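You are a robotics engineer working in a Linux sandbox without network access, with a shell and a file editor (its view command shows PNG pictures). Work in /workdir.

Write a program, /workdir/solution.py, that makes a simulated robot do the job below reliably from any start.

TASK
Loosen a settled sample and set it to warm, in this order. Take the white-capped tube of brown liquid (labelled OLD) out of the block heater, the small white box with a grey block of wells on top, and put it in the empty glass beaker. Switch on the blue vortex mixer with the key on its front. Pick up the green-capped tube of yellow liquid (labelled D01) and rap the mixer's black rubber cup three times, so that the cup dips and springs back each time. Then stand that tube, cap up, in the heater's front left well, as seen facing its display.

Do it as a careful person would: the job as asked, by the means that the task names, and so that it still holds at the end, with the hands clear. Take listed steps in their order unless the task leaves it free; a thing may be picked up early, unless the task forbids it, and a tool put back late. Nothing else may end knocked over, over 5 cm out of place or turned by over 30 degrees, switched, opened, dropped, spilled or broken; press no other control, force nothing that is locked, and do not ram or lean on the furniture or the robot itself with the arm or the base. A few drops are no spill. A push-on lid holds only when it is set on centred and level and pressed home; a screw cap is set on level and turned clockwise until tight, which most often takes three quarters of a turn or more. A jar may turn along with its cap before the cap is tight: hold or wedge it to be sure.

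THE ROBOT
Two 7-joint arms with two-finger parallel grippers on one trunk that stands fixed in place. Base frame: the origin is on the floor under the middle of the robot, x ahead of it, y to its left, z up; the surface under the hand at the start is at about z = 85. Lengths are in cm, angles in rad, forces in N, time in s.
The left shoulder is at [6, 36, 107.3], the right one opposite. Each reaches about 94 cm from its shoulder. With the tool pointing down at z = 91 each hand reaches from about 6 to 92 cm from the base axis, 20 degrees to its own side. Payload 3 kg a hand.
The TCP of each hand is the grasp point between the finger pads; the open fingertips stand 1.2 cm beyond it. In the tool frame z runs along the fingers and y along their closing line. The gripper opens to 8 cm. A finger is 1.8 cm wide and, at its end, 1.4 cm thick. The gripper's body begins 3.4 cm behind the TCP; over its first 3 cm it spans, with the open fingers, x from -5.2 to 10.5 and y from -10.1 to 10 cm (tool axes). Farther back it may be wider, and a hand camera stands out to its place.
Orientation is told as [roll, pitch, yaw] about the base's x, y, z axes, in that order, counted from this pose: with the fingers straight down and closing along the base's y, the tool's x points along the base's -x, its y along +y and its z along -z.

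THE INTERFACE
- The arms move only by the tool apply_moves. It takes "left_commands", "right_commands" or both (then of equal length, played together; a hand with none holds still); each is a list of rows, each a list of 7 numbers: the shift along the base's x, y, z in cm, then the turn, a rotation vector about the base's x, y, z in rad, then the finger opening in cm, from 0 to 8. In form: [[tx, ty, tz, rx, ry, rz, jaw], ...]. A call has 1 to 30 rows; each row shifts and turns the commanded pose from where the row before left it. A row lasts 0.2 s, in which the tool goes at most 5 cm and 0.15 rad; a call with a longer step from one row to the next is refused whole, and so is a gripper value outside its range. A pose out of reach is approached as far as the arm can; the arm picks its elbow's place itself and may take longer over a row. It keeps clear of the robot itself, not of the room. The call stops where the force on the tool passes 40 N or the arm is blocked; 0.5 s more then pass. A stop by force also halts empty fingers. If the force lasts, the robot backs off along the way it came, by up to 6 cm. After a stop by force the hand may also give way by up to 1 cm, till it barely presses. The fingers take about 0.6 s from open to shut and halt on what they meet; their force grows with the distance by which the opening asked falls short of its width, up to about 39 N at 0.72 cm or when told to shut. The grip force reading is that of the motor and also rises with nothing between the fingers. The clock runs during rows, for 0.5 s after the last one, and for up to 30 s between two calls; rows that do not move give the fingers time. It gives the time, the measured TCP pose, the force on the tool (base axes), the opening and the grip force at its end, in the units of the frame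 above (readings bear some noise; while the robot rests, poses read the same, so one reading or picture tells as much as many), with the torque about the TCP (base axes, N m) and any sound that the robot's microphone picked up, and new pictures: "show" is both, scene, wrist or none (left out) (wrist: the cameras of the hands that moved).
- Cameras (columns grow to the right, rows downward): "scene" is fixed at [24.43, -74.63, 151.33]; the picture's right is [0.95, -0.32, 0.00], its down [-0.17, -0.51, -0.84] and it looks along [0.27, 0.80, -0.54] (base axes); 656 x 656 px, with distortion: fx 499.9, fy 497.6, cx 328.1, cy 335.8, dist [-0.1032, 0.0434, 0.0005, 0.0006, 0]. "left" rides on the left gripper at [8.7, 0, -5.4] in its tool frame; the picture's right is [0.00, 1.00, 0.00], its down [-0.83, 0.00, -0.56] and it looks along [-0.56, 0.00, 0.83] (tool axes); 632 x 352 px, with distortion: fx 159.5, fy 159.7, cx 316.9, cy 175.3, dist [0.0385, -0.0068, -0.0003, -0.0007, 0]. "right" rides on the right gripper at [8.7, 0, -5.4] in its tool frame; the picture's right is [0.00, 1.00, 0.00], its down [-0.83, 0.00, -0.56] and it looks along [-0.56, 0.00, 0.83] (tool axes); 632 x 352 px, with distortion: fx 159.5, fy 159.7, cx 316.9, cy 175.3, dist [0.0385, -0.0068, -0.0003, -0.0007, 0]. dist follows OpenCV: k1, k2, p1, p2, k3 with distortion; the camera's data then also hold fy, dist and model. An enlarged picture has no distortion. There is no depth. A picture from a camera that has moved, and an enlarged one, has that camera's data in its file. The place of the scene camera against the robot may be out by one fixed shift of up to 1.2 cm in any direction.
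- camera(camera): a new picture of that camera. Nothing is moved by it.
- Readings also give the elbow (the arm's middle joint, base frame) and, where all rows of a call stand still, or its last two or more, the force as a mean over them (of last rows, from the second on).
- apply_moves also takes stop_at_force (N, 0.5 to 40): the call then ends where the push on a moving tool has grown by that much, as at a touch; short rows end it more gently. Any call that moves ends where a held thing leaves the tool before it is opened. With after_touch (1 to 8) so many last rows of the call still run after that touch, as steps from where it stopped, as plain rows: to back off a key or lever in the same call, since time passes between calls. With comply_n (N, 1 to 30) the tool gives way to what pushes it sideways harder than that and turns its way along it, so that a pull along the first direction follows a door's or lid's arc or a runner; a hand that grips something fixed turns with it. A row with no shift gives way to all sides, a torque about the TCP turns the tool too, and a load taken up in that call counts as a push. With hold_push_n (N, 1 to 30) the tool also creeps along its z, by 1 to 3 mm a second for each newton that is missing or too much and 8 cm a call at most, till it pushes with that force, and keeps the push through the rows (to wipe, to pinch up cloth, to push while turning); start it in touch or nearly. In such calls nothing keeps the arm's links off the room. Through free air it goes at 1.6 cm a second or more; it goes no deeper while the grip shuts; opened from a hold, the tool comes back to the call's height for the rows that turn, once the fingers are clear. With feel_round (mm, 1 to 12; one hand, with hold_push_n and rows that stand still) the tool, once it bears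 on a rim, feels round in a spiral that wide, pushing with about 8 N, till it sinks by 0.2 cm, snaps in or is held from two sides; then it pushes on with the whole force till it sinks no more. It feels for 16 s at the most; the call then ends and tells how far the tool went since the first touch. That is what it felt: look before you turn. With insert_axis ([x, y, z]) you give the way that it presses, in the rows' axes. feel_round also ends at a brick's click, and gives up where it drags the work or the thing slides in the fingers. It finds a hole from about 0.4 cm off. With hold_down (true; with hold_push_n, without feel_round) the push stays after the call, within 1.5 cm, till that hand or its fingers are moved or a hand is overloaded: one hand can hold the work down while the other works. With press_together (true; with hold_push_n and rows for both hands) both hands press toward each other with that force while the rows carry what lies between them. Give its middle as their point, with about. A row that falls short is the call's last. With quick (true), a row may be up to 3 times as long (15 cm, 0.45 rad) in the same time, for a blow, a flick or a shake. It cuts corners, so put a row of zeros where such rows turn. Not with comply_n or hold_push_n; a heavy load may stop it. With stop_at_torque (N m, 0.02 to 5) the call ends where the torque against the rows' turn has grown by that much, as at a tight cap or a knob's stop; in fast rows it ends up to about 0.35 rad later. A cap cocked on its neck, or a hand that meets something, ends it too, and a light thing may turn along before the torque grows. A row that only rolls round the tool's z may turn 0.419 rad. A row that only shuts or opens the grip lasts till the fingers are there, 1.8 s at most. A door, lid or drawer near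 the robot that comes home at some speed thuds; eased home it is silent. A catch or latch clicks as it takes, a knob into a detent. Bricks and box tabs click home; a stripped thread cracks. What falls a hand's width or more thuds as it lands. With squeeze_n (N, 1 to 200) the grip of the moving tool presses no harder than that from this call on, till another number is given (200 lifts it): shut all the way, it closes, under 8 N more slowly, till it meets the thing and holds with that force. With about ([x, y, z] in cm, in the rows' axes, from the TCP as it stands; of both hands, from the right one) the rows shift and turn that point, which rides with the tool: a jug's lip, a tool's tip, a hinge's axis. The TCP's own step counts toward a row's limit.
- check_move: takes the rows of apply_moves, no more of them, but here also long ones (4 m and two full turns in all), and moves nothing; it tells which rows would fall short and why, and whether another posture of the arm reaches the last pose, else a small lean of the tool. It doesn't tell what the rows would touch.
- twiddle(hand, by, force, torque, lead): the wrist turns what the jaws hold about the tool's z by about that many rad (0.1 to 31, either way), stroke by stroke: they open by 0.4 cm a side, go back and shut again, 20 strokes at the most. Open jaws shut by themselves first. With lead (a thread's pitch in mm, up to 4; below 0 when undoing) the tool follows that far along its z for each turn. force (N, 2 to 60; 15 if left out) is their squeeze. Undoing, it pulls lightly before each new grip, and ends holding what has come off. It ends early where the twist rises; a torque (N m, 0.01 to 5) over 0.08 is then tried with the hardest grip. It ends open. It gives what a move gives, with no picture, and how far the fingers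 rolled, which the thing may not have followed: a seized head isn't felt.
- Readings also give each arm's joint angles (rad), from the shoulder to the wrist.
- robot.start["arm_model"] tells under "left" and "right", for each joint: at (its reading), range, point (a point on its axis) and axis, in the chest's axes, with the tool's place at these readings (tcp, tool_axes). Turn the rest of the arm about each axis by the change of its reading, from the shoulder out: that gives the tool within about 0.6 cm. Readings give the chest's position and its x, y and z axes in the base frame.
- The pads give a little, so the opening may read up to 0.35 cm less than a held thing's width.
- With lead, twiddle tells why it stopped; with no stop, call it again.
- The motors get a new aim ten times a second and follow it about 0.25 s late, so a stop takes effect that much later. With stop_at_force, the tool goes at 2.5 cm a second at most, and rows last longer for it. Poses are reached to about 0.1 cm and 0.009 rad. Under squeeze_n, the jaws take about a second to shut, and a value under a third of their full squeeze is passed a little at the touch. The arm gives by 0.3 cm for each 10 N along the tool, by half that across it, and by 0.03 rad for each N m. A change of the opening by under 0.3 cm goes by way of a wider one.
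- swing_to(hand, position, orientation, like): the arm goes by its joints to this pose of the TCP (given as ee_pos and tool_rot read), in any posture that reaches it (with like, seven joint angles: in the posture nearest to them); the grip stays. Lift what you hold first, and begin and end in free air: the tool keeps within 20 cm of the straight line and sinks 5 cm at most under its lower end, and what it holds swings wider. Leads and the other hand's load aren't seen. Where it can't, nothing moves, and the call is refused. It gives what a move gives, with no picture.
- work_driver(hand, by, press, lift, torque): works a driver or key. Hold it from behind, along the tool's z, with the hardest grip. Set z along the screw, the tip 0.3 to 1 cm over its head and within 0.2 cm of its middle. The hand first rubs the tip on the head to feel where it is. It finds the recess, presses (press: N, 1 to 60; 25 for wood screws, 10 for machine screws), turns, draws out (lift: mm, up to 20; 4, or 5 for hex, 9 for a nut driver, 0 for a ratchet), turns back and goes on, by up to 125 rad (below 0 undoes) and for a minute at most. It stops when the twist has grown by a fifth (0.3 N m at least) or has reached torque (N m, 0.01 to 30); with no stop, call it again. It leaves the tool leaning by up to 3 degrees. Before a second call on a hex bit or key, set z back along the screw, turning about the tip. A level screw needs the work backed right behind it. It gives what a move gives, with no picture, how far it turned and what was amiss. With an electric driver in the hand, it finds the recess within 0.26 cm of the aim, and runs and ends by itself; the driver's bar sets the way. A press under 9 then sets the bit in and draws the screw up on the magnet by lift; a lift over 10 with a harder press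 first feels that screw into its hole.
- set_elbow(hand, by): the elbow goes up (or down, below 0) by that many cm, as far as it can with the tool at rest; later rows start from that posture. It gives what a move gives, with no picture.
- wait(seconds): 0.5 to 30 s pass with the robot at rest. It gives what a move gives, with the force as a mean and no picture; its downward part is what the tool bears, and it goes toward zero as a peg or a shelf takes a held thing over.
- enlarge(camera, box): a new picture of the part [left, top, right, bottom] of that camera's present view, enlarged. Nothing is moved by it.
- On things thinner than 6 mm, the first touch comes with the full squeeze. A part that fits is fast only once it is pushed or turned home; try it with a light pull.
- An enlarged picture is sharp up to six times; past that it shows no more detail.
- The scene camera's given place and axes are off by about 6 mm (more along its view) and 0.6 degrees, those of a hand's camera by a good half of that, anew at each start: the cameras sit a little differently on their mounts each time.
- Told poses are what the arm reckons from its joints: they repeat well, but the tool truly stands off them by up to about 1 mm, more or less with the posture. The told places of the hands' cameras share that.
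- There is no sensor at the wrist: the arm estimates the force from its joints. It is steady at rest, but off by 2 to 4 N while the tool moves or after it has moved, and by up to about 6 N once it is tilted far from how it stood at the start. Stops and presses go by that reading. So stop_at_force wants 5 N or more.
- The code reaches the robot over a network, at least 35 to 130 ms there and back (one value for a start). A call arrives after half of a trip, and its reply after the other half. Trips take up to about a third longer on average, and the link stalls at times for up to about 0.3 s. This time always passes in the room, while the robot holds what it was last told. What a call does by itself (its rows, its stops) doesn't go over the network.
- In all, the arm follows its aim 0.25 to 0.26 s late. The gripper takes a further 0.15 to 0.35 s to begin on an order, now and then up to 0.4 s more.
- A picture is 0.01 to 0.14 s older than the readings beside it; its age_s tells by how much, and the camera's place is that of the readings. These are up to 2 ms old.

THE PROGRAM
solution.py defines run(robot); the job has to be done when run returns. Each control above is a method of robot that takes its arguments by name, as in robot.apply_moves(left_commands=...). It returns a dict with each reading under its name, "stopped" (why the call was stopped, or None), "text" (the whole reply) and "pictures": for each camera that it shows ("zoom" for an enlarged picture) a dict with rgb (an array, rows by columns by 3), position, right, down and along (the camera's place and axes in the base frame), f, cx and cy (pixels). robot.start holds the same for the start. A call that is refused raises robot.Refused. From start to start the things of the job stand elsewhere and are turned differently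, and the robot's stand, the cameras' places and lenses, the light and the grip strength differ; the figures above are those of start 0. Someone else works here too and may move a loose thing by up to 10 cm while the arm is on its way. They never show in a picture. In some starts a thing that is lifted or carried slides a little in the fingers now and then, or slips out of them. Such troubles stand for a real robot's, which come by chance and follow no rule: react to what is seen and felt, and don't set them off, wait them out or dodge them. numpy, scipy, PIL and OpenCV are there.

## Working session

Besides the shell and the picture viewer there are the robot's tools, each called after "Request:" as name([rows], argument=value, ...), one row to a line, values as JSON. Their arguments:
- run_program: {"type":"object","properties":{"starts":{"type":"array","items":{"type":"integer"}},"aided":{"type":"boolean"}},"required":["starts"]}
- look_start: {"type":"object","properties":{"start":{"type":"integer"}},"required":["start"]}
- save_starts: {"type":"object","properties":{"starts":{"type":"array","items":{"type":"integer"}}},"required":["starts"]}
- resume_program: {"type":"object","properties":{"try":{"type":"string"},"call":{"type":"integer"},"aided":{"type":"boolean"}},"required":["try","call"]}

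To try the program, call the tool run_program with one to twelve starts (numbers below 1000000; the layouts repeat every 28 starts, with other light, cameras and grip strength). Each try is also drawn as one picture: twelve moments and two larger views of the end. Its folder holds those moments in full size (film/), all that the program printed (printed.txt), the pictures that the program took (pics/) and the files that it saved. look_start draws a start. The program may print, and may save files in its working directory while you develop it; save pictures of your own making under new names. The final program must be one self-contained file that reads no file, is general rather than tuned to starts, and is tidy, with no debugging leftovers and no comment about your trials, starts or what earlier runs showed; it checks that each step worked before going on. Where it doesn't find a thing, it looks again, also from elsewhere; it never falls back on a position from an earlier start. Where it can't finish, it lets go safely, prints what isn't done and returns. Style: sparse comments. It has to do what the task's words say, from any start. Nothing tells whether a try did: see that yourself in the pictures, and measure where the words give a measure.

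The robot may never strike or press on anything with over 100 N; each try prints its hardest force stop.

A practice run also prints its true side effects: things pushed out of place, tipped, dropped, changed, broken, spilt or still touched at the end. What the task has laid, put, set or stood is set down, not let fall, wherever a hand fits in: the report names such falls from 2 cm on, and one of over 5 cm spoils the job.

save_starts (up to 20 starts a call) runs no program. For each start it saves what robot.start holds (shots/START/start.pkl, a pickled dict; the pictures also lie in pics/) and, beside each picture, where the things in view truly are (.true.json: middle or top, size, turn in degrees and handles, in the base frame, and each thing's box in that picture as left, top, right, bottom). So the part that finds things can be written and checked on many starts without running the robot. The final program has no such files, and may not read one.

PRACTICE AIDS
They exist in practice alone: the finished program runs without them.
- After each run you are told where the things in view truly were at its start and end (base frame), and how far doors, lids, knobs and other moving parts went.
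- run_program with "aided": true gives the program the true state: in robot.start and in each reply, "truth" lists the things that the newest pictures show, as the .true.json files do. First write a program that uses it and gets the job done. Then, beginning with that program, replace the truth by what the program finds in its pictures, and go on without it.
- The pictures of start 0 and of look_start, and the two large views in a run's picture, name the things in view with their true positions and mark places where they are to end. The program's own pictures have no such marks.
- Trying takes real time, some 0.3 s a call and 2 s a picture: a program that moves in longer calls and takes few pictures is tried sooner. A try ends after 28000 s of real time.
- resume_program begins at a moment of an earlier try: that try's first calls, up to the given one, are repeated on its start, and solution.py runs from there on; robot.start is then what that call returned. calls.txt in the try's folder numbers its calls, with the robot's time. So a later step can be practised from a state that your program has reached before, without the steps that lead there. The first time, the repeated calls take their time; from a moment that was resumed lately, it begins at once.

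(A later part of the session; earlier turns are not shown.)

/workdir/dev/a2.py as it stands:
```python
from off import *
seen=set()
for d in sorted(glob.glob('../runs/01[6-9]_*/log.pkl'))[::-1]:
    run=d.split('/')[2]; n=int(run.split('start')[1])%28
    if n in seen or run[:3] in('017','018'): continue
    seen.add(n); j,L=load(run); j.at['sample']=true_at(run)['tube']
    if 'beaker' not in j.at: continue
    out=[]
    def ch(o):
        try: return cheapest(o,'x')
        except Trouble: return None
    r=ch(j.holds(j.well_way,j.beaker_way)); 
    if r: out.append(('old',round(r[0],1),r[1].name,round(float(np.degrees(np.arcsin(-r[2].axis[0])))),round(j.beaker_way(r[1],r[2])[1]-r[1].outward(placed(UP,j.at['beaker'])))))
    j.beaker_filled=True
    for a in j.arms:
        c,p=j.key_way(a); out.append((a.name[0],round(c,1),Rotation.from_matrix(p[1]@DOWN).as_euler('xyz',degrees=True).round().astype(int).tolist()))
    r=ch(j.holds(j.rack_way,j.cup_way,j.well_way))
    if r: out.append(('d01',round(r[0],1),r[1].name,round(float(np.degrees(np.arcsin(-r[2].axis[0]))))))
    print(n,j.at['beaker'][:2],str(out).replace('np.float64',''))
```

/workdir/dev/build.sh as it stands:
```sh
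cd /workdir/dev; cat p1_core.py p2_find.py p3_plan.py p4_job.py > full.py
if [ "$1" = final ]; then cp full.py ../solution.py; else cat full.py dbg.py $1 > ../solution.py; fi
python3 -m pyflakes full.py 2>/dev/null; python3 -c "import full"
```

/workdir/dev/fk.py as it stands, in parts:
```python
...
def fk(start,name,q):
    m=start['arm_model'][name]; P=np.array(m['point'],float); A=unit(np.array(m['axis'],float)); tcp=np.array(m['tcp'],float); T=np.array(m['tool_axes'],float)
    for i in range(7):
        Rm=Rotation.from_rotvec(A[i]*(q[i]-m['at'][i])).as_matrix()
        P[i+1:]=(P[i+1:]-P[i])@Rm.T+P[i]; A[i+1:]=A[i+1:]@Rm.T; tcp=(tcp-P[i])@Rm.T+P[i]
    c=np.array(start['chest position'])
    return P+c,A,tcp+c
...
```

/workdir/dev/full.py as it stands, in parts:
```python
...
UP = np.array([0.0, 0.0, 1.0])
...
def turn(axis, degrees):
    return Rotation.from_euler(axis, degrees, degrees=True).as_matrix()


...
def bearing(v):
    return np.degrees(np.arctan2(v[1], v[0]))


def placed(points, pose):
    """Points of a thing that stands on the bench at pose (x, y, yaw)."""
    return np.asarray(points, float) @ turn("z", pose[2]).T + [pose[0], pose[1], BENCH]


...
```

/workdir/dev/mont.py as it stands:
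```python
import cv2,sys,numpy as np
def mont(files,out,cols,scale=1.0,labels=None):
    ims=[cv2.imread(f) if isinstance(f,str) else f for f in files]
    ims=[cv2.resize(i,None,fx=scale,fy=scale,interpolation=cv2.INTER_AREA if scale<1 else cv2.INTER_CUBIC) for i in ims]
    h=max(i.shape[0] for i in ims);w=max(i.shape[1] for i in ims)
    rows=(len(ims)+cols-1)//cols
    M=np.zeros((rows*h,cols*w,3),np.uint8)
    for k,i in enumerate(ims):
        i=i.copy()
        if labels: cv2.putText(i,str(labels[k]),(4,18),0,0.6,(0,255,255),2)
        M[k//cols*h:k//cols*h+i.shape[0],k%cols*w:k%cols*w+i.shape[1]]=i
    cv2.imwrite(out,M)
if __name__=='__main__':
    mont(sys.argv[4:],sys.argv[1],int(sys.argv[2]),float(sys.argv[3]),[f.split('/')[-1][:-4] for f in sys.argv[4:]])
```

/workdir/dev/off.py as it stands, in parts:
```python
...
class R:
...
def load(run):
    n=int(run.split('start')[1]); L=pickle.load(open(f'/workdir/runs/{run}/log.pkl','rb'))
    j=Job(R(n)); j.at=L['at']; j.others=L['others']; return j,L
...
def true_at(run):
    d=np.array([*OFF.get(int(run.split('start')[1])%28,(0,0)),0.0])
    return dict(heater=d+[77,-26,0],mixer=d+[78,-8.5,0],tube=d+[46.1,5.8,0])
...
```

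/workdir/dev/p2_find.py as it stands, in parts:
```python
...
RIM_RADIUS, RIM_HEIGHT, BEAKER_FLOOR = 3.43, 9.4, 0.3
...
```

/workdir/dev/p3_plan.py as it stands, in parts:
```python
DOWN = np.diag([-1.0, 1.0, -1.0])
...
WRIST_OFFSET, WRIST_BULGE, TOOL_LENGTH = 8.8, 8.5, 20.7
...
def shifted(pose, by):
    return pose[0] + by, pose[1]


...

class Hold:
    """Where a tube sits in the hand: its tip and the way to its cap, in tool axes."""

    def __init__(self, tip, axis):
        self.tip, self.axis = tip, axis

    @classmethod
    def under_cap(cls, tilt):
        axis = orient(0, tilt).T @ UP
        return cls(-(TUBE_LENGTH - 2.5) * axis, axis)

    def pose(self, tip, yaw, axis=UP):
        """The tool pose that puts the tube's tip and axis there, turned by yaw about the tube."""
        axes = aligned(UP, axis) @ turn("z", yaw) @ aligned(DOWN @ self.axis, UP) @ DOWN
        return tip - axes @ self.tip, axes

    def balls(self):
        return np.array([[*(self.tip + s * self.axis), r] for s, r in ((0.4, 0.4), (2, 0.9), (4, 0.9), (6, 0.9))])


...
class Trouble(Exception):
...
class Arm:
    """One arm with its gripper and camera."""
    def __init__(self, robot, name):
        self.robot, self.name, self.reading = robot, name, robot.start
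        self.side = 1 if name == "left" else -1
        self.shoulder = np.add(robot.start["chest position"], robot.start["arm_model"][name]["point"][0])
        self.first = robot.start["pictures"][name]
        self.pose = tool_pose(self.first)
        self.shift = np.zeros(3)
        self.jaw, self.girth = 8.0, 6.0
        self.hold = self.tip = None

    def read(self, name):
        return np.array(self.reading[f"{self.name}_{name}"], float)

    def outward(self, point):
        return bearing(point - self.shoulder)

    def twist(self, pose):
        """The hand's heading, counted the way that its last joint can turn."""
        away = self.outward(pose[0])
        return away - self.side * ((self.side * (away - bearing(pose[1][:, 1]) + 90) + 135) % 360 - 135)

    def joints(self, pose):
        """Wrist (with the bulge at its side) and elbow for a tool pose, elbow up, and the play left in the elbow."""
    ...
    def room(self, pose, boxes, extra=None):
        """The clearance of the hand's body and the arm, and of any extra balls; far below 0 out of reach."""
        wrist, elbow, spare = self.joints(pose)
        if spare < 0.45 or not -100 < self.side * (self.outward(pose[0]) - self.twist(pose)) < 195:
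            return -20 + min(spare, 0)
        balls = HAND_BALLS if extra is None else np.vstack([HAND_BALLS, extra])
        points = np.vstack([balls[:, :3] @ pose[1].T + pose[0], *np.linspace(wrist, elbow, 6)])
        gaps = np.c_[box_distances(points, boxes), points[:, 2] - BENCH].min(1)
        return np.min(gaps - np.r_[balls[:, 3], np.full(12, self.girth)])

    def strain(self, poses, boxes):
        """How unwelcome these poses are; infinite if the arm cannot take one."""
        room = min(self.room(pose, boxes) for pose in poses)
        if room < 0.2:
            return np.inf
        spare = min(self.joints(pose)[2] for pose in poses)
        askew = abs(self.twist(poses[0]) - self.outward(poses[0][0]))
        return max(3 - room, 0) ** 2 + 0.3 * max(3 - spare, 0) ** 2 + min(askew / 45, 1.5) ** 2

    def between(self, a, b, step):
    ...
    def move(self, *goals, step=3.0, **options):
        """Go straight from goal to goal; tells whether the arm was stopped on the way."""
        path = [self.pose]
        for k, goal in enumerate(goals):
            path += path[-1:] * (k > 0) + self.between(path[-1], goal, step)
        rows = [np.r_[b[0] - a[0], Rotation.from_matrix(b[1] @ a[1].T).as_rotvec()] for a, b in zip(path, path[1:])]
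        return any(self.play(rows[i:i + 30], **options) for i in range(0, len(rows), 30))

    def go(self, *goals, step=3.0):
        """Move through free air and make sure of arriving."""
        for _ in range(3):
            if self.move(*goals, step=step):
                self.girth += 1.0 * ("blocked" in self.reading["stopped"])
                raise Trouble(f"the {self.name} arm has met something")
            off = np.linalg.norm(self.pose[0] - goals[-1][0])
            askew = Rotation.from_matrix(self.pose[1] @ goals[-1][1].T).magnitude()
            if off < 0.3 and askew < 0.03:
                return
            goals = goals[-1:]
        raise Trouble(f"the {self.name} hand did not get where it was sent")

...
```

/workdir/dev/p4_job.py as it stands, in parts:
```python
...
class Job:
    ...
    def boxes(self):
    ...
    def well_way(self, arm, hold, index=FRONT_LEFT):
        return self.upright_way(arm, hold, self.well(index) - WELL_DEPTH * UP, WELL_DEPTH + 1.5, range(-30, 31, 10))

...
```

View /workdir/runs/022_start3011/film.png

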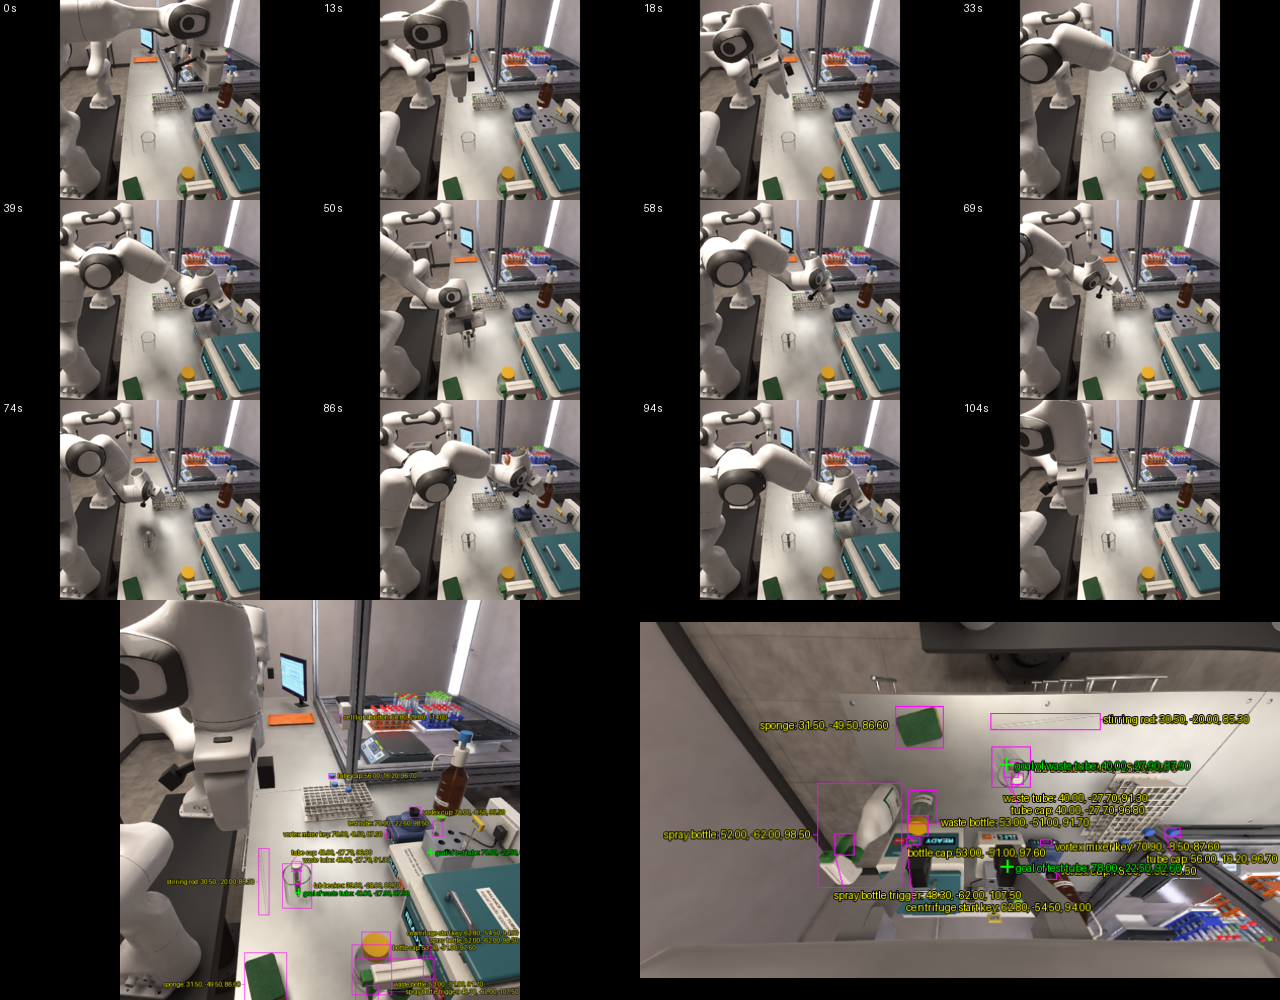

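```bash
cd /workdir/dev; cat > a4.py <<'E'
from fk import *
import sys,re
for d in sorted(glob.glob(f'../runs/022*/log.pkl')):
    run=d.split('/')[2]; n=int(run.split('start')[1]); L=pickle.load(open(d,'rb')); st=R(n).start
    for e in L['arm']:
        if e['who'][0]!='ease' and e['who'][0]!='switch_on': continue
        if e['who'][1]=='stand_in_well' or (e['who'][1]=='grasp' and e['n']<35): continue
        a=Arm(R(n),e['h']); pose=(np.array(e['pos']),Rotation.from_euler('xyz',e['rot']).as_matrix()@DOWN)
        w,el,sp=a.joints(pose); P,A,tcp=fk(st,e['h'],e['q'])
        rad=(pose[0]-TOOL_LENGTH*pose[1][:,2]-w[0])@pose[1]
        print(n%28,e['h'],e['n'],e['who'][:2],'q',np.degrees(e['q']).round(),'tcp',round(a.side*(a.outward(pose[0])-a.twist(pose))),'wr',round(a.side*(a.outward(w[0])-a.twist(pose))),'rad',round(a.side*bearing(-rad)),'spare',round(sp,1),round(np.linalg.norm(P[4]-P[0])-22.5,1))
E
python3 a4.py
```

```text
0 right 35 ['ease', 'discard_old'] q [ 24. -23.  13. 166. -45.  32. 104.] tcp -60 wr -69 rad 98 spare 2.9 3.5
0 left 47 ['switch_on', 'attempt'] q [ 30.  44.   9.  89. -44.  32.  42.] tcp -11 wr -14 rad 30 spare 10.8 39.3
0 right 56 ['ease', 'grasp'] q [ 69.  10. -19. 139.  27.   2. -22.] tcp 0 wr 0 rad -1 spare 17.5 18.1
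1 right 35 ['ease', 'discard_old'] q [ -0. -18.  32. 167. -33.  -0.  52.] tcp -20 wr -19 rad 46 spare 2.4 2.7
1 right 44 ['switch_on', 'attempt'] q [ 25.  31.  -0. 108. -40.  32.  69.] tcp -36 wr -39 rad 60 spare 17.5 32.4
1 right 50 ['ease', 'grasp'] q [ 32.  10.  12. 139. -19.   2.  14.] tcp 0 wr 0 rad 0 spare 17.9 18.2
2 right 35 ['ease', 'discard_old'] q [ 30.   4.  -7. 148.   4.  -2.  -3.] tcp 0 wr 0 rad 0 spare 13.4 13.4
2 left 48 ['switch_on', 'attempt'] q [  7.  39.  17. 102. -25.  17.  29.] tcp -11 wr -11 rad 10 spare 15.3 34.5
2 left 54 ['ease', 'grasp'] q [-14.  -1.  33. 162.   2. -22.  -0.] tcp -1 wr -2 rad -3 spare 5.3 5.3
7 right 35 ['ease', 'discard_old'] q [  7.  -8. -13. 152. -73.  25. 106.] tcp -40 wr -43 rad 85 spare 8.5 10.9
7 left 47 ['switch_on', 'attempt'] q [ 31.  44.   8.  89. -43.  33.  43.] tcp -12 wr -15 rad 31 spare 10.8 39.3
7 right 56 ['ease', 'grasp'] q [ 58.  10. -10. 139.  16.   1. -13.] tcp 0 wr 0 rad -1 spare 17.6 17.8
9 right 35 ['ease', 'discard_old'] q [ 11. -25.  -6. 166. -54.  38. 110.] tcp -60 wr -69 rad 98 spare 1.9 3.1
9 left 47 ['switch_on', 'attempt'] q [ 30.  44.   9.  88. -45.  33.  44.] tcp -12 wr -14 rad 31 spare 10.7 39.4
9 right 56 ['ease', 'grasp'] q [ 67.  10. -17. 138.  25.   2. -20.] tcp 0 wr 0 rad -1 spare 17.7 18.3
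11 right 35 ['ease', 'discard_old'] q [ 23.  -2.  -5. 156. -10.  -4.   8.] tcp 0 wr 0 rad 0 spare 8.9 8.9
11 left 47 ['switch_on', 'attempt'] q [ 23.  35.   6. 105. -47.  18.  52.] tcp -13 wr -13 rad 34 spare 17.1 33.4
11 right 56 ['ease', 'grasp'] q [ 45.  20.   7. 124.  -9.   6.   7.] tcp 0 wr 0 rad -1 spare 24.3 25.2
12 right 35 ['ease', 'discard_old'] q [  7.  -9.  -5. 164. -11.  -5.   8.] tcp 0 wr 0 rad -1 spare 4.5 4.6
12 left 47 ['switch_on', 'attempt'] q [ 32.  44.   7.  89. -42.  32.  42.] tcp -12 wr -14 rad 31 spare 10.7 39.3
12 right 56 ['ease', 'grasp'] q [ 34.  10.  10. 140.  -9.   1.   6.] tcp 1 wr 1 rad -2 spare 17.7 17.7
15 right 35 ['ease', 'discard_old'] q [ -7. -22.  33. 160. -24.  47. 119.] tcp -91 wr -103 rad 123 spare 6.8 6.6
15 right 44 ['switch_on', 'attempt'] q [ 10.  32.  16. 107. -51.  36.  75.] tcp -36 wr -39 rad 60 spare 17.8 32.8
15 right 50 ['ease', 'grasp'] q [ 15.  11.  26. 138. -34.   3.  27.] tcp 0 wr 0 rad 0 spare 17.6 18.7
21 right 35 ['ease', 'discard_old'] q [ 30.   7.   6. 144.  -6.  -1.   5.] tcp 0 wr 0 rad 0 spare 15.5 15.5
21 left 47 ['switch_on', 'attempt'] q [ 21.  47.  15.  81. -28.  39.  19.] tcp -2 wr -4 rad 9 spare 8.2 41.5
21 right 56 ['ease', 'grasp'] q [ 42.  18.   4. 123.  -4.  14.   2.] tcp 0 wr 0 rad -1 spare 23.7 25.7
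25 right 35 ['ease', 'discard_old'] q [ -1. -26.  28. 164. -24.  48. 118.] tcp -90 wr -104 rad 123 spare 4.8 4.5
25 left 47 ['switch_on', 'attempt'] q [ 31.  43.   8.  89. -43.  32.  43.] tcp -12 wr -14 rad 31 spare 10.8 39.2
25 right 56 ['ease', 'grasp'] q [ 56.  10.  -8. 139.  11.   1.  -9.] tcp 0 wr 0 rad 0 spare 17.8 17.9
26 right 35 ['ease', 'discard_old'] q [ 16. -22.  -1. 165. -51.  36. 109.] tcp -61 wr -69 rad 98 spare 2.9 3.9
26 right 44 ['switch_on', 'attempt'] q [ 35.  28. -15. 115. -29.  24.  60.] tcp -32 wr -35 rad 57 spare 20.1 29.5
26 right 50 ['ease', 'grasp'] q [ 42.   5.   1. 147.   1.  -2.  -1.] tcp 0 wr 0 rad 0 spare 13.8 13.8
27 right 35 ['ease', 'discard_old'] q [ 29.   7.   4. 144.  -9.  -1.   7.] tcp 0 wr 0 rad 0 spare 15.6 15.6
27 left 47 ['switch_on', 'attempt'] q [  7.  38.  17. 103. -26.  16.  30.] tcp -11 wr -11 rad 11 spare 15.5 34.4
27 right 56 ['ease', 'grasp'] q [ 42.  31.   5. 106. -61.   5.  63.] tcp -10 wr -9 rad 30 spare 18.8 33.0
```

```bash
cd /workdir/dev; cat > a5.py <<'E'
from off import *
for run in ['022_start3011','022_start3021','022_start2996','022_start3005','022_start3022','022_start2997','022_start3003','019_start2005','019_start2002']:
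    j,L=load(run); j.at['sample']=true_at(run)['tube']; print(run,int(run[9:])%28,j.at['beaker'],'  yaw',np.arange(-90,181,15))
    tip=placed(BEAKER_FLOOR*UP,j.at['beaker'])
    for a in j.arms:
        for tilt in (25,30,40):
            h=Hold.under_cap(tilt); w=j.well_way(a,h)[0]
            if not np.isfinite(w): continue
            print('  ',a.name[0],tilt,'well %.1f'%w,' '.join('%4.1f'%a.strain([p,shifted(p,11*UP)],j.boxes()) for p in [h.pose(tip,a.outward(tip)+y) for y in range(-90,181,15)]).replace('inf','  -'))
E
python3 a5.py
```

```text
022_start3011 15 [ 39.91 -27.79   0.  ]   yaw [-90 -75 -60 -45 -30 -15   0  15  30  45  60  75  90 105 120 135 150 165 180]
   r 25 well 0.0  2.2  2.2  2.5    -    -    -    -    -    -    -  2.5  2.2  2.2  2.2  2.2  2.2  2.2  2.2  2.2
   r 30 well 0.0  2.3  2.3  2.7    -    -    -    -    -    -    -  2.7  2.3  2.3  2.3  2.3  2.3  2.3  2.3  2.3
   r 40 well 0.0  2.7  2.7  3.3    -    -    -    -    -    -    -  3.3  2.7  2.7  2.7  2.7  2.7  2.7  2.7  2.7
022_start3021 25 [ 37.81 -28.06   0.  ]   yaw [-90 -75 -60 -45 -30 -15   0  15  30  45  60  75  90 105 120 135 150 165 180]
   r 25 well 0.0  2.2  2.6    -    -    -    -    -    -    -    -    -  2.6  2.2  2.2  2.2  2.2  2.2  2.2  2.2
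   r 30 well 0.0  2.3  2.6    -    -    -    -    -    -    -    -    -  2.6  2.3  2.3  2.3  2.3  2.3  2.3  2.3
   r 40 well 0.0  2.7  2.7    -    -    -    -    -    -    -    -    -  2.7  2.7  2.7  2.7  2.7  2.7  2.7  2.7
022_start2996 0 [ 37.6  -17.68   0.  ]   yaw [-90 -75 -60 -45 -30 -15   0  15  30  45  60  75  90 105 120 135 150 165 180]
   r 25 well 0.0  2.2  2.2  1.8  2.2    -    -    -    -    -  2.2  1.8  2.2  2.2  2.2  2.2  2.2  2.2  2.2  2.2
   r 30 well 0.0  2.3  2.3  1.8    -    -    -    -    -    -    -  1.8  2.3  2.3  2.3  2.3  2.3  2.3  2.3  2.3
   r 40 well 0.0  2.7  2.7  2.2    -    -    -    -    -    -    -  2.2  2.7  2.7  2.7  2.7  2.7  2.7  2.7  2.7
022_start3005 9 [ 41.68 -36.22   0.  ]   yaw [-90 -75 -60 -45 -30 -15   0  15  30  45  60  75  90 105 120 135 150 165 180]
   r 25 well 0.0  2.2  2.2  1.9    -    -    -    -    -    -    -  2.6  2.3  2.2  3.5    -  9.0  2.5  2.2  2.5
   r 30 well 0.0  2.3  2.3  2.1    -    -    -    -    -    -    -  3.4  2.9  2.3  3.6    -  9.4  2.6  2.3  3.2
   r 40 well 0.0  2.7  2.7  2.6    -    -    -    -    -    -    -  5.1  6.1  4.2  3.5    -  8.9  2.7  5.0  6.1
022_start3022 26 [ 42.07 -30.1    0.  ]   yaw [-90 -75 -60 -45 -30 -15   0  15  30  45  60  75  90 105 120 135 150 165 180]
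   r 25 well 0.0  2.2  2.2  1.8  2.2    -    -    -    -    -  2.2  1.8  2.2  2.2  2.2  2.2  2.2  2.2  2.2  2.2
   r 30 well 0.0  2.3  2.3  1.8    -    -    -    -    -    -    -  1.8  2.3  2.3  2.3  2.3  2.3  2.3  2.3  2.3
   r 40 well 0.0  2.7  2.7  2.2    -    -    -    -    -    -    -  2.2  2.7  2.7  2.7  2.7  2.7  2.7  2.7  2.7
022_start2997 1 [ 40.27 -12.37   0.  ]   yaw [-90 -75 -60 -45 -30 -15   0  15  30  45  60  75  90 105 120 135 150 165 180]
   r 25 well 0.0  2.2  2.2  1.8  1.0  0.4  0.1  0.1  0.1  0.4  1.0  1.8  2.2  2.2  2.2  2.2  2.2  2.2  2.2  2.2
   r 30 well 0.0  2.3  2.3  1.8  1.0  0.5  0.5  1.0  0.5  0.5  1.0  1.8  2.3  2.3  2.3  2.3  2.3  2.3  2.3  2.3
   r 40 well 0.0  2.7  2.7  2.2  1.4  0.9    -    -    -  0.9  1.4  2.2  2.7  2.7  2.7  2.7  2.7  2.7  2.7  2.7
022_start3003 7 [ 51.34 -40.99   0.  ]   yaw [-90 -75 -60 -45 -30 -15   0  15  30  45  60  75  90 105 120 135 150 165 180]
   r 25 well 0.0    -  7.1  2.5  1.7  3.3    -    -    -    -    -    -    -    -    -    -    -    -    -    -
   r 30 well 0.0    -  6.0  1.9  1.2  2.1    -    -    -    -    -    -    -    -    -    -    -    -    -    -
   r 40 well 0.0    -  4.2  2.2  1.4  0.9  5.0    -    -    -    -    -    -    -    -    -    -    -    -    -
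019_start2005 17 [ 43.63 -36.43   0.  ]   yaw [-90 -75 -60 -45 -30 -15   0  15  30  45  60  75  90 105 120 135 150 165 180]
   r 25 well 0.0  2.2  2.2  1.8  1.3    -    -    -    -    -  4.0  5.1  3.3  2.2  6.4    -    -  2.9  2.6  4.8
   r 30 well 0.0  2.3  2.3  1.8  1.7    -    -    -    -    -  4.5  6.6  5.3  2.6  6.6    -    -  2.9  4.2  6.6
   r 40 well 0.0  2.7  2.7  2.2  2.7    -    -    -    -    -  5.0  9.0    -  7.2  6.4    -    -  4.5    -    -
019_start2002 14 [ 46.87 -41.47   0.  ]   yaw [-90 -75 -60 -45 -30 -15   0  15  30  45  60  75  90 105 120 135 150 165 180]
   r 25 well 0.0  2.3  2.3  1.8  1.0  0.5  0.2  0.2  3.0    -    -    -    -    -    -    -    -    -    -    -
   r 30 well 0.0  2.3  2.3  1.8  1.0  0.5  0.9  1.5  2.5    -    -    -    -    -    -    -    -    -    -    -
   r 40 well 0.0  2.7  2.7  2.2  1.4  1.0    -    -    -    -    -    -    -    -    -    -    -    -    -    -
```

```bash
cd /workdir/dev; python3 - <<'E'
def sub(f,a,b):
    s=open(f).read(); assert s.count(a)==1,(f,a,s.count(a)); open(f,'w').write(s.replace(a,b))
f='p3_plan.py'
sub(f,'''        self.jaw, self.girth = 8.0, 6.0
        self.hold = self.tip = None
''','''        self.jaw = 8.0
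        self.hold = self.tip = None
        self.missed = []
''')
sub(f,'np.full(12, self.girth)','np.full(12, 6.0)')
sub(f,'''class Hold:
''','''def apart(a, b):
    """The distance and the angle between two poses."""
    return np.array([np.linalg.norm(a[0] - b[0]), Rotation.from_matrix(a[1] @ b[1].T).magnitude()])


class Hold:
''')
sub(f,'''    def twist(self, pose):
        """The hand's heading, counted the way that its last joint can turn."""
        away = self.outward(pose[0])
        return away - self.side * ((self.side * (away - bearing(pose[1][:, 1]) + 90) + 135) % 360 - 135)
''','''    def roll(self, pose):
        """How far the last joint turns the hand off the line from the shoulder; it turns farther above 0."""
        return (self.side * (self.outward(pose[0]) - bearing(pose[1][:, 1]) + 90) + 135) % 360 - 135

    def twist(self, pose):
        """The hand's heading, counted the way that its last joint can turn."""
        return self.outward(pose[0]) - self.side * self.roll(pose)
''')
sub(f,'''not -100 < self.side * (self.outward(pose[0]) - self.twist(pose)) < 195''','''not -100 < self.roll(pose) < 195''')
sub(f,'''        spare = min(self.joints(pose)[2] for pose in poses)
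        askew = abs(self.twist(poses[0]) - self.outward(poses[0][0]))
        return max(3 - room, 0) ** 2 + 0.3 * max(3 - spare, 0) ** 2 + min(askew / 45, 1.5) ** 2
''','''        spare, roll = min(self.joints(pose)[2] for pose in poses), self.roll(poses[0])
        tight = max(3 - room, 0) ** 2 + 0.3 * max(3 - spare, 0) ** 2 + (max(-50 - roll, 0) / 20) ** 2
        failed = sum(10 * np.exp(-np.sum((apart(poses[0], pose) / [10, 0.4]) ** 2)) for pose in self.missed)
        return tight + failed + min((roll / 45) ** 2, 2 + abs(roll) / 300)
''')
sub(f,'''            if self.move(*goals, step=step):
                self.girth += 1.0 * ("blocked" in self.reading["stopped"])
                raise Trouble(f"the {self.name} arm has met something")
            off = np.linalg.norm(self.pose[0] - goals[-1][0])
            askew = Rotation.from_matrix(self.pose[1] @ goals[-1][1].T).magnitude()
            if off < 0.3 and askew < 0.03:
                return
            goals = goals[-1:]
''','''            if self.move(*goals, step=step):
                break
            if np.all(apart(self.pose, goals[-1]) < [0.3, 0.03]):
                return
            goals = goals[-1:]
        self.missed.append(goals[-1])
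''')
E
sh build.sh; python3 a2.py; sed -n '/^class Arm/,/def between/p' p3_plan.py
```

```text
24 [ 62.92 -19.06] [('old', (3.5), 'right', 50, 0), ('r', (8.8), [14, -32, -20]), ('l', (3.3), [-7, -24, -10]), ('d01', (7.9), 'right', 50)]
23 [ 50.59 -27.73] [('old', (0.0), 'right', 30, 0), ('r', (4.1), [-7, -16, 30]), ('l', (3.8), [14, -24, -30]), ('d01', (0.0), 'right', 30)]
22 [ 53.08 -27.4 ] [('old', (0.0), 'right', 30, 0), ('r', (4.1), [-7, -16, 30]), ('l', (3.8), [14, -24, -30]), ('d01', (0.0), 'right', 30)]
21 [50.71 -1.84] [('old', (0.0), 'right', 30, 0), ('r', (3.9), [-7, -20, 20]), ('l', (4.5), [7, -16, -30]), ('d01', (2.7), 'right', 25)]
20 [ 56.83 -19.15] [('old', (0.1), 'left', 30, -10), ('r', (4.1), [-14, -24, 30]), ('l', (3.3), [-7, -24, -10]), ('d01', (0.1), 'right', 30)]
19 [ 52.06 -14.62] [('old', (0.0), 'right', 30, 0), ('r', (3.9), [-7, -24, -10]), ('l', (4.2), [7, -16, -30]), ('d01', (0.0), 'right', 30)]
18 [ 43.33 -12.46] [('old', (0.0), 'right', 30, 0), ('r', (3.7), [-7, -24, -10]), ('l', (4.1), [7, -16, -30]), ('d01', (2.2), 'right', 25)]
17 [ 43.63 -36.43] [('old', (1.4), 'right', 30, -50), ('r', (3.7), [-14, -24, 31]), ('l', (3.8), [14, -24, -29]), ('d01', (0.0), 'right', 30)]
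16 [ 51.07 -17.14] [('old', (0.0), 'right', 30, 0), ('r', (4.4), [-7, -20, 30]), ('l', (4.1), [7, -16, -30]), ('d01', (0.0), 'right', 30)]
15 [ 39.75 -28.1 ] [('old', (2.3), 'right', 30, 70), ('r', (3.9), [-7, -24, -10]), ('l', (4.1), [7, -16, -30]), ('d01', (0.0), 'right', 30)]
14 [ 46.87 -41.47] [('old', (0.4), 'right', 25, -10), ('r', (4.3), [-7, -20, 30]), ('l', (3.8), [14, -24, -30]), ('d01', (0.0), 'right', 30)]
13 [ 53.89 -15.91] [('old', (0.0), 'right', 30, 0), ('r', (4.1), [-7, -16, 30]), ('l', (3.8), [14, -24, -30]), ('d01', (0.0), 'right', 30)]
12 [ 50.45 -32.16] [('old', (0.0), 'right', 30, 0), ('r', (3.9), [-7, -24, -11]), ('l', (3.8), [14, -24, -31]), ('d01', (0.0), 'right', 30)]
11 [ 52.04 -18.9 ] [('old', (0.0), 'right', 30, 0), ('r', (3.8), [7, -28, -20]), ('l', (3.6), [7, -24, -20]), ('d01', (0.0), 'right', 30)]
10 [ 50.78 -25.35] [('old', (0.0), 'right', 30, 0), ('r', (4.0), [-7, -24, -10]), ('l', (3.8), [14, -24, -30]), ('d01', (0.0), 'right', 30)]
9 [ 41.57 -36.57] [('old', (2.3), 'right', 30, 100), ('r', (3.9), [-7, -24, -10]), ('l', (4.1), [7, -16, -30]), ('d01', (0.0), 'right', 30)]
8 [ 51.96 -34.46] [('old', (0.0), 'right', 30, 0), ('r', (3.8), [-7, -24, -10]), ('l', (3.8), [14, -24, -30]), ('d01', (0.0), 'right', 30)]
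7 [ 51.45 -41.12] [('old', (1.1), 'right', 30, -40), ('r', (4.5), [-7, -20, 30]), ('l', (4.0), [14, -24, -30]), ('d01', (0.0), 'right', 30)]
6 [50.09 -3.93] [('old', (0.1), 'right', 30, 10), ('r', (4.4), [-7, -20, 30]), ('l', (4.8), [7, -16, -30]), ('d01', (2.1), 'right', 30)]
5 [53.33 -5.01] [('old', (0.1), 'right', 30, 10), ('r', (4.4), [-7, -16, 30]), ('l', (6.8), [0, -16, -40]), ('d01', (0.8), 'right', 30)]
4 [ 54.74 -38.76] [('old', (0.8), 'right', 30, -40), ('r', (4.1), [-7, -16, 29]), ('l', (3.8), [14, -24, -31]), ('d01', (0.0), 'right', 30)]
3 [ 40.59 -16.82] [('old', (0.8), 'right', 30, -40), ('r', (4.6), [-7, -20, 30]), ('l', (3.8), [14, -24, -30]), ('d01', (0.0), 'right', 30)]
class Arm:
    """One arm with its gripper and camera."""

    def __init__(self, robot, name):
        self.robot, self.name, self.reading = robot, name, robot.start
        self.side = 1 if name == "left" else -1
        self.shoulder = np.add(robot.start["chest position"], robot.start["arm_model"][name]["point"][0])
        self.first = robot.start["pictures"][name]
        self.pose = tool_pose(self.first)
        self.shift = np.zeros(3)
        self.jaw = 8.0
        self.hold = self.tip = None
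        self.missed = []

    def read(self, name):
        return np.array(self.reading[f"{self.name}_{name}"], float)

    def outward(self, point):
        return bearing(point - self.shoulder)

    def roll(self, pose):
        """How far the last joint turns the hand off the line from the shoulder; it turns farther above 0."""
        return (self.side * (self.outward(pose[0]) - bearing(pose[1][:, 1]) + 90) + 135) % 360 - 135

    def twist(self, pose):
        """The hand's heading, counted the way that its last joint can turn."""
        return self.outward(pose[0]) - self.side * self.roll(pose)

    def joints(self, pose):
        """Wrist (with the bulge at its side) and elbow for a tool pose, elbow up, and the play left in the elbow."""
        along = pose[1][:, 2]
        top = pose[0] - TOOL_LENGTH * along
        level = unit((top - self.shoulder) * [1, 1, 0])
        ahead, forearm = np.cross(along, np.cross(level, -UP)), level
        for _ in range(5):
            wrist = top - WRIST_OFFSET * unit(forearm - (forearm @ along) * along + 0.2 * ahead)
            span = np.linalg.norm(wrist - self.shoulder)
            line = (wrist - self.shoulder) / span
            rise = unit(UP - line[2] * line)
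            part = min((span ** 2 + UPPER_ARM ** 2 - FOREARM ** 2) / (2 * span), UPPER_ARM)
            elbow = self.shoulder + part * line + np.sqrt(max(UPPER_ARM ** 2 - part ** 2, 0)) * rise
            forearm = unit(unit(wrist - elbow) - 0.21 * rise)
        bulge = wrist + WRIST_BULGE * unit(np.cross(along, top - wrist))
        return [wrist, bulge], elbow, min(UPPER_ARM + FOREARM - span, span - FOLDED)

    def room(self, pose, boxes, extra=None):
        """The clearance of the hand's body and the arm, and of any extra balls; far below 0 out of reach."""
        wrist, elbow, spare = self.joints(pose)
        if spare < 0.45 or not -100 < self.roll(pose) < 195:
            return -20 + min(spare, 0)
        balls = HAND_BALLS if extra is None else np.vstack([HAND_BALLS, extra])
        points = np.vstack([balls[:, :3] @ pose[1].T + pose[0], *np.linspace(wrist, elbow, 6)])
        gaps = np.c_[box_distances(points, boxes), points[:, 2] - BENCH].min(1)
        return np.min(gaps - np.r_[balls[:, 3], np.full(12, 6.0)])

    def strain(self, poses, boxes):
        """How unwelcome these poses are; infinite if the arm cannot take one."""
        room = min(self.room(pose, boxes) for pose in poses)
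        if room < 0.2:
            return np.inf
        spare, roll = min(self.joints(pose)[2] for pose in poses), self.roll(poses[0])
        tight = max(3 - room, 0) ** 2 + 0.3 * max(3 - spare, 0) ** 2 + (max(-50 - roll, 0) / 20) ** 2
        failed = sum(10 * np.exp(-np.sum((apart(poses[0], pose) / [10, 0.4]) ** 2)) for pose in self.missed)
        return tight + failed + min((roll / 45) ** 2, 2 + abs(roll) / 300)

    def between(self, a, b, step):
```

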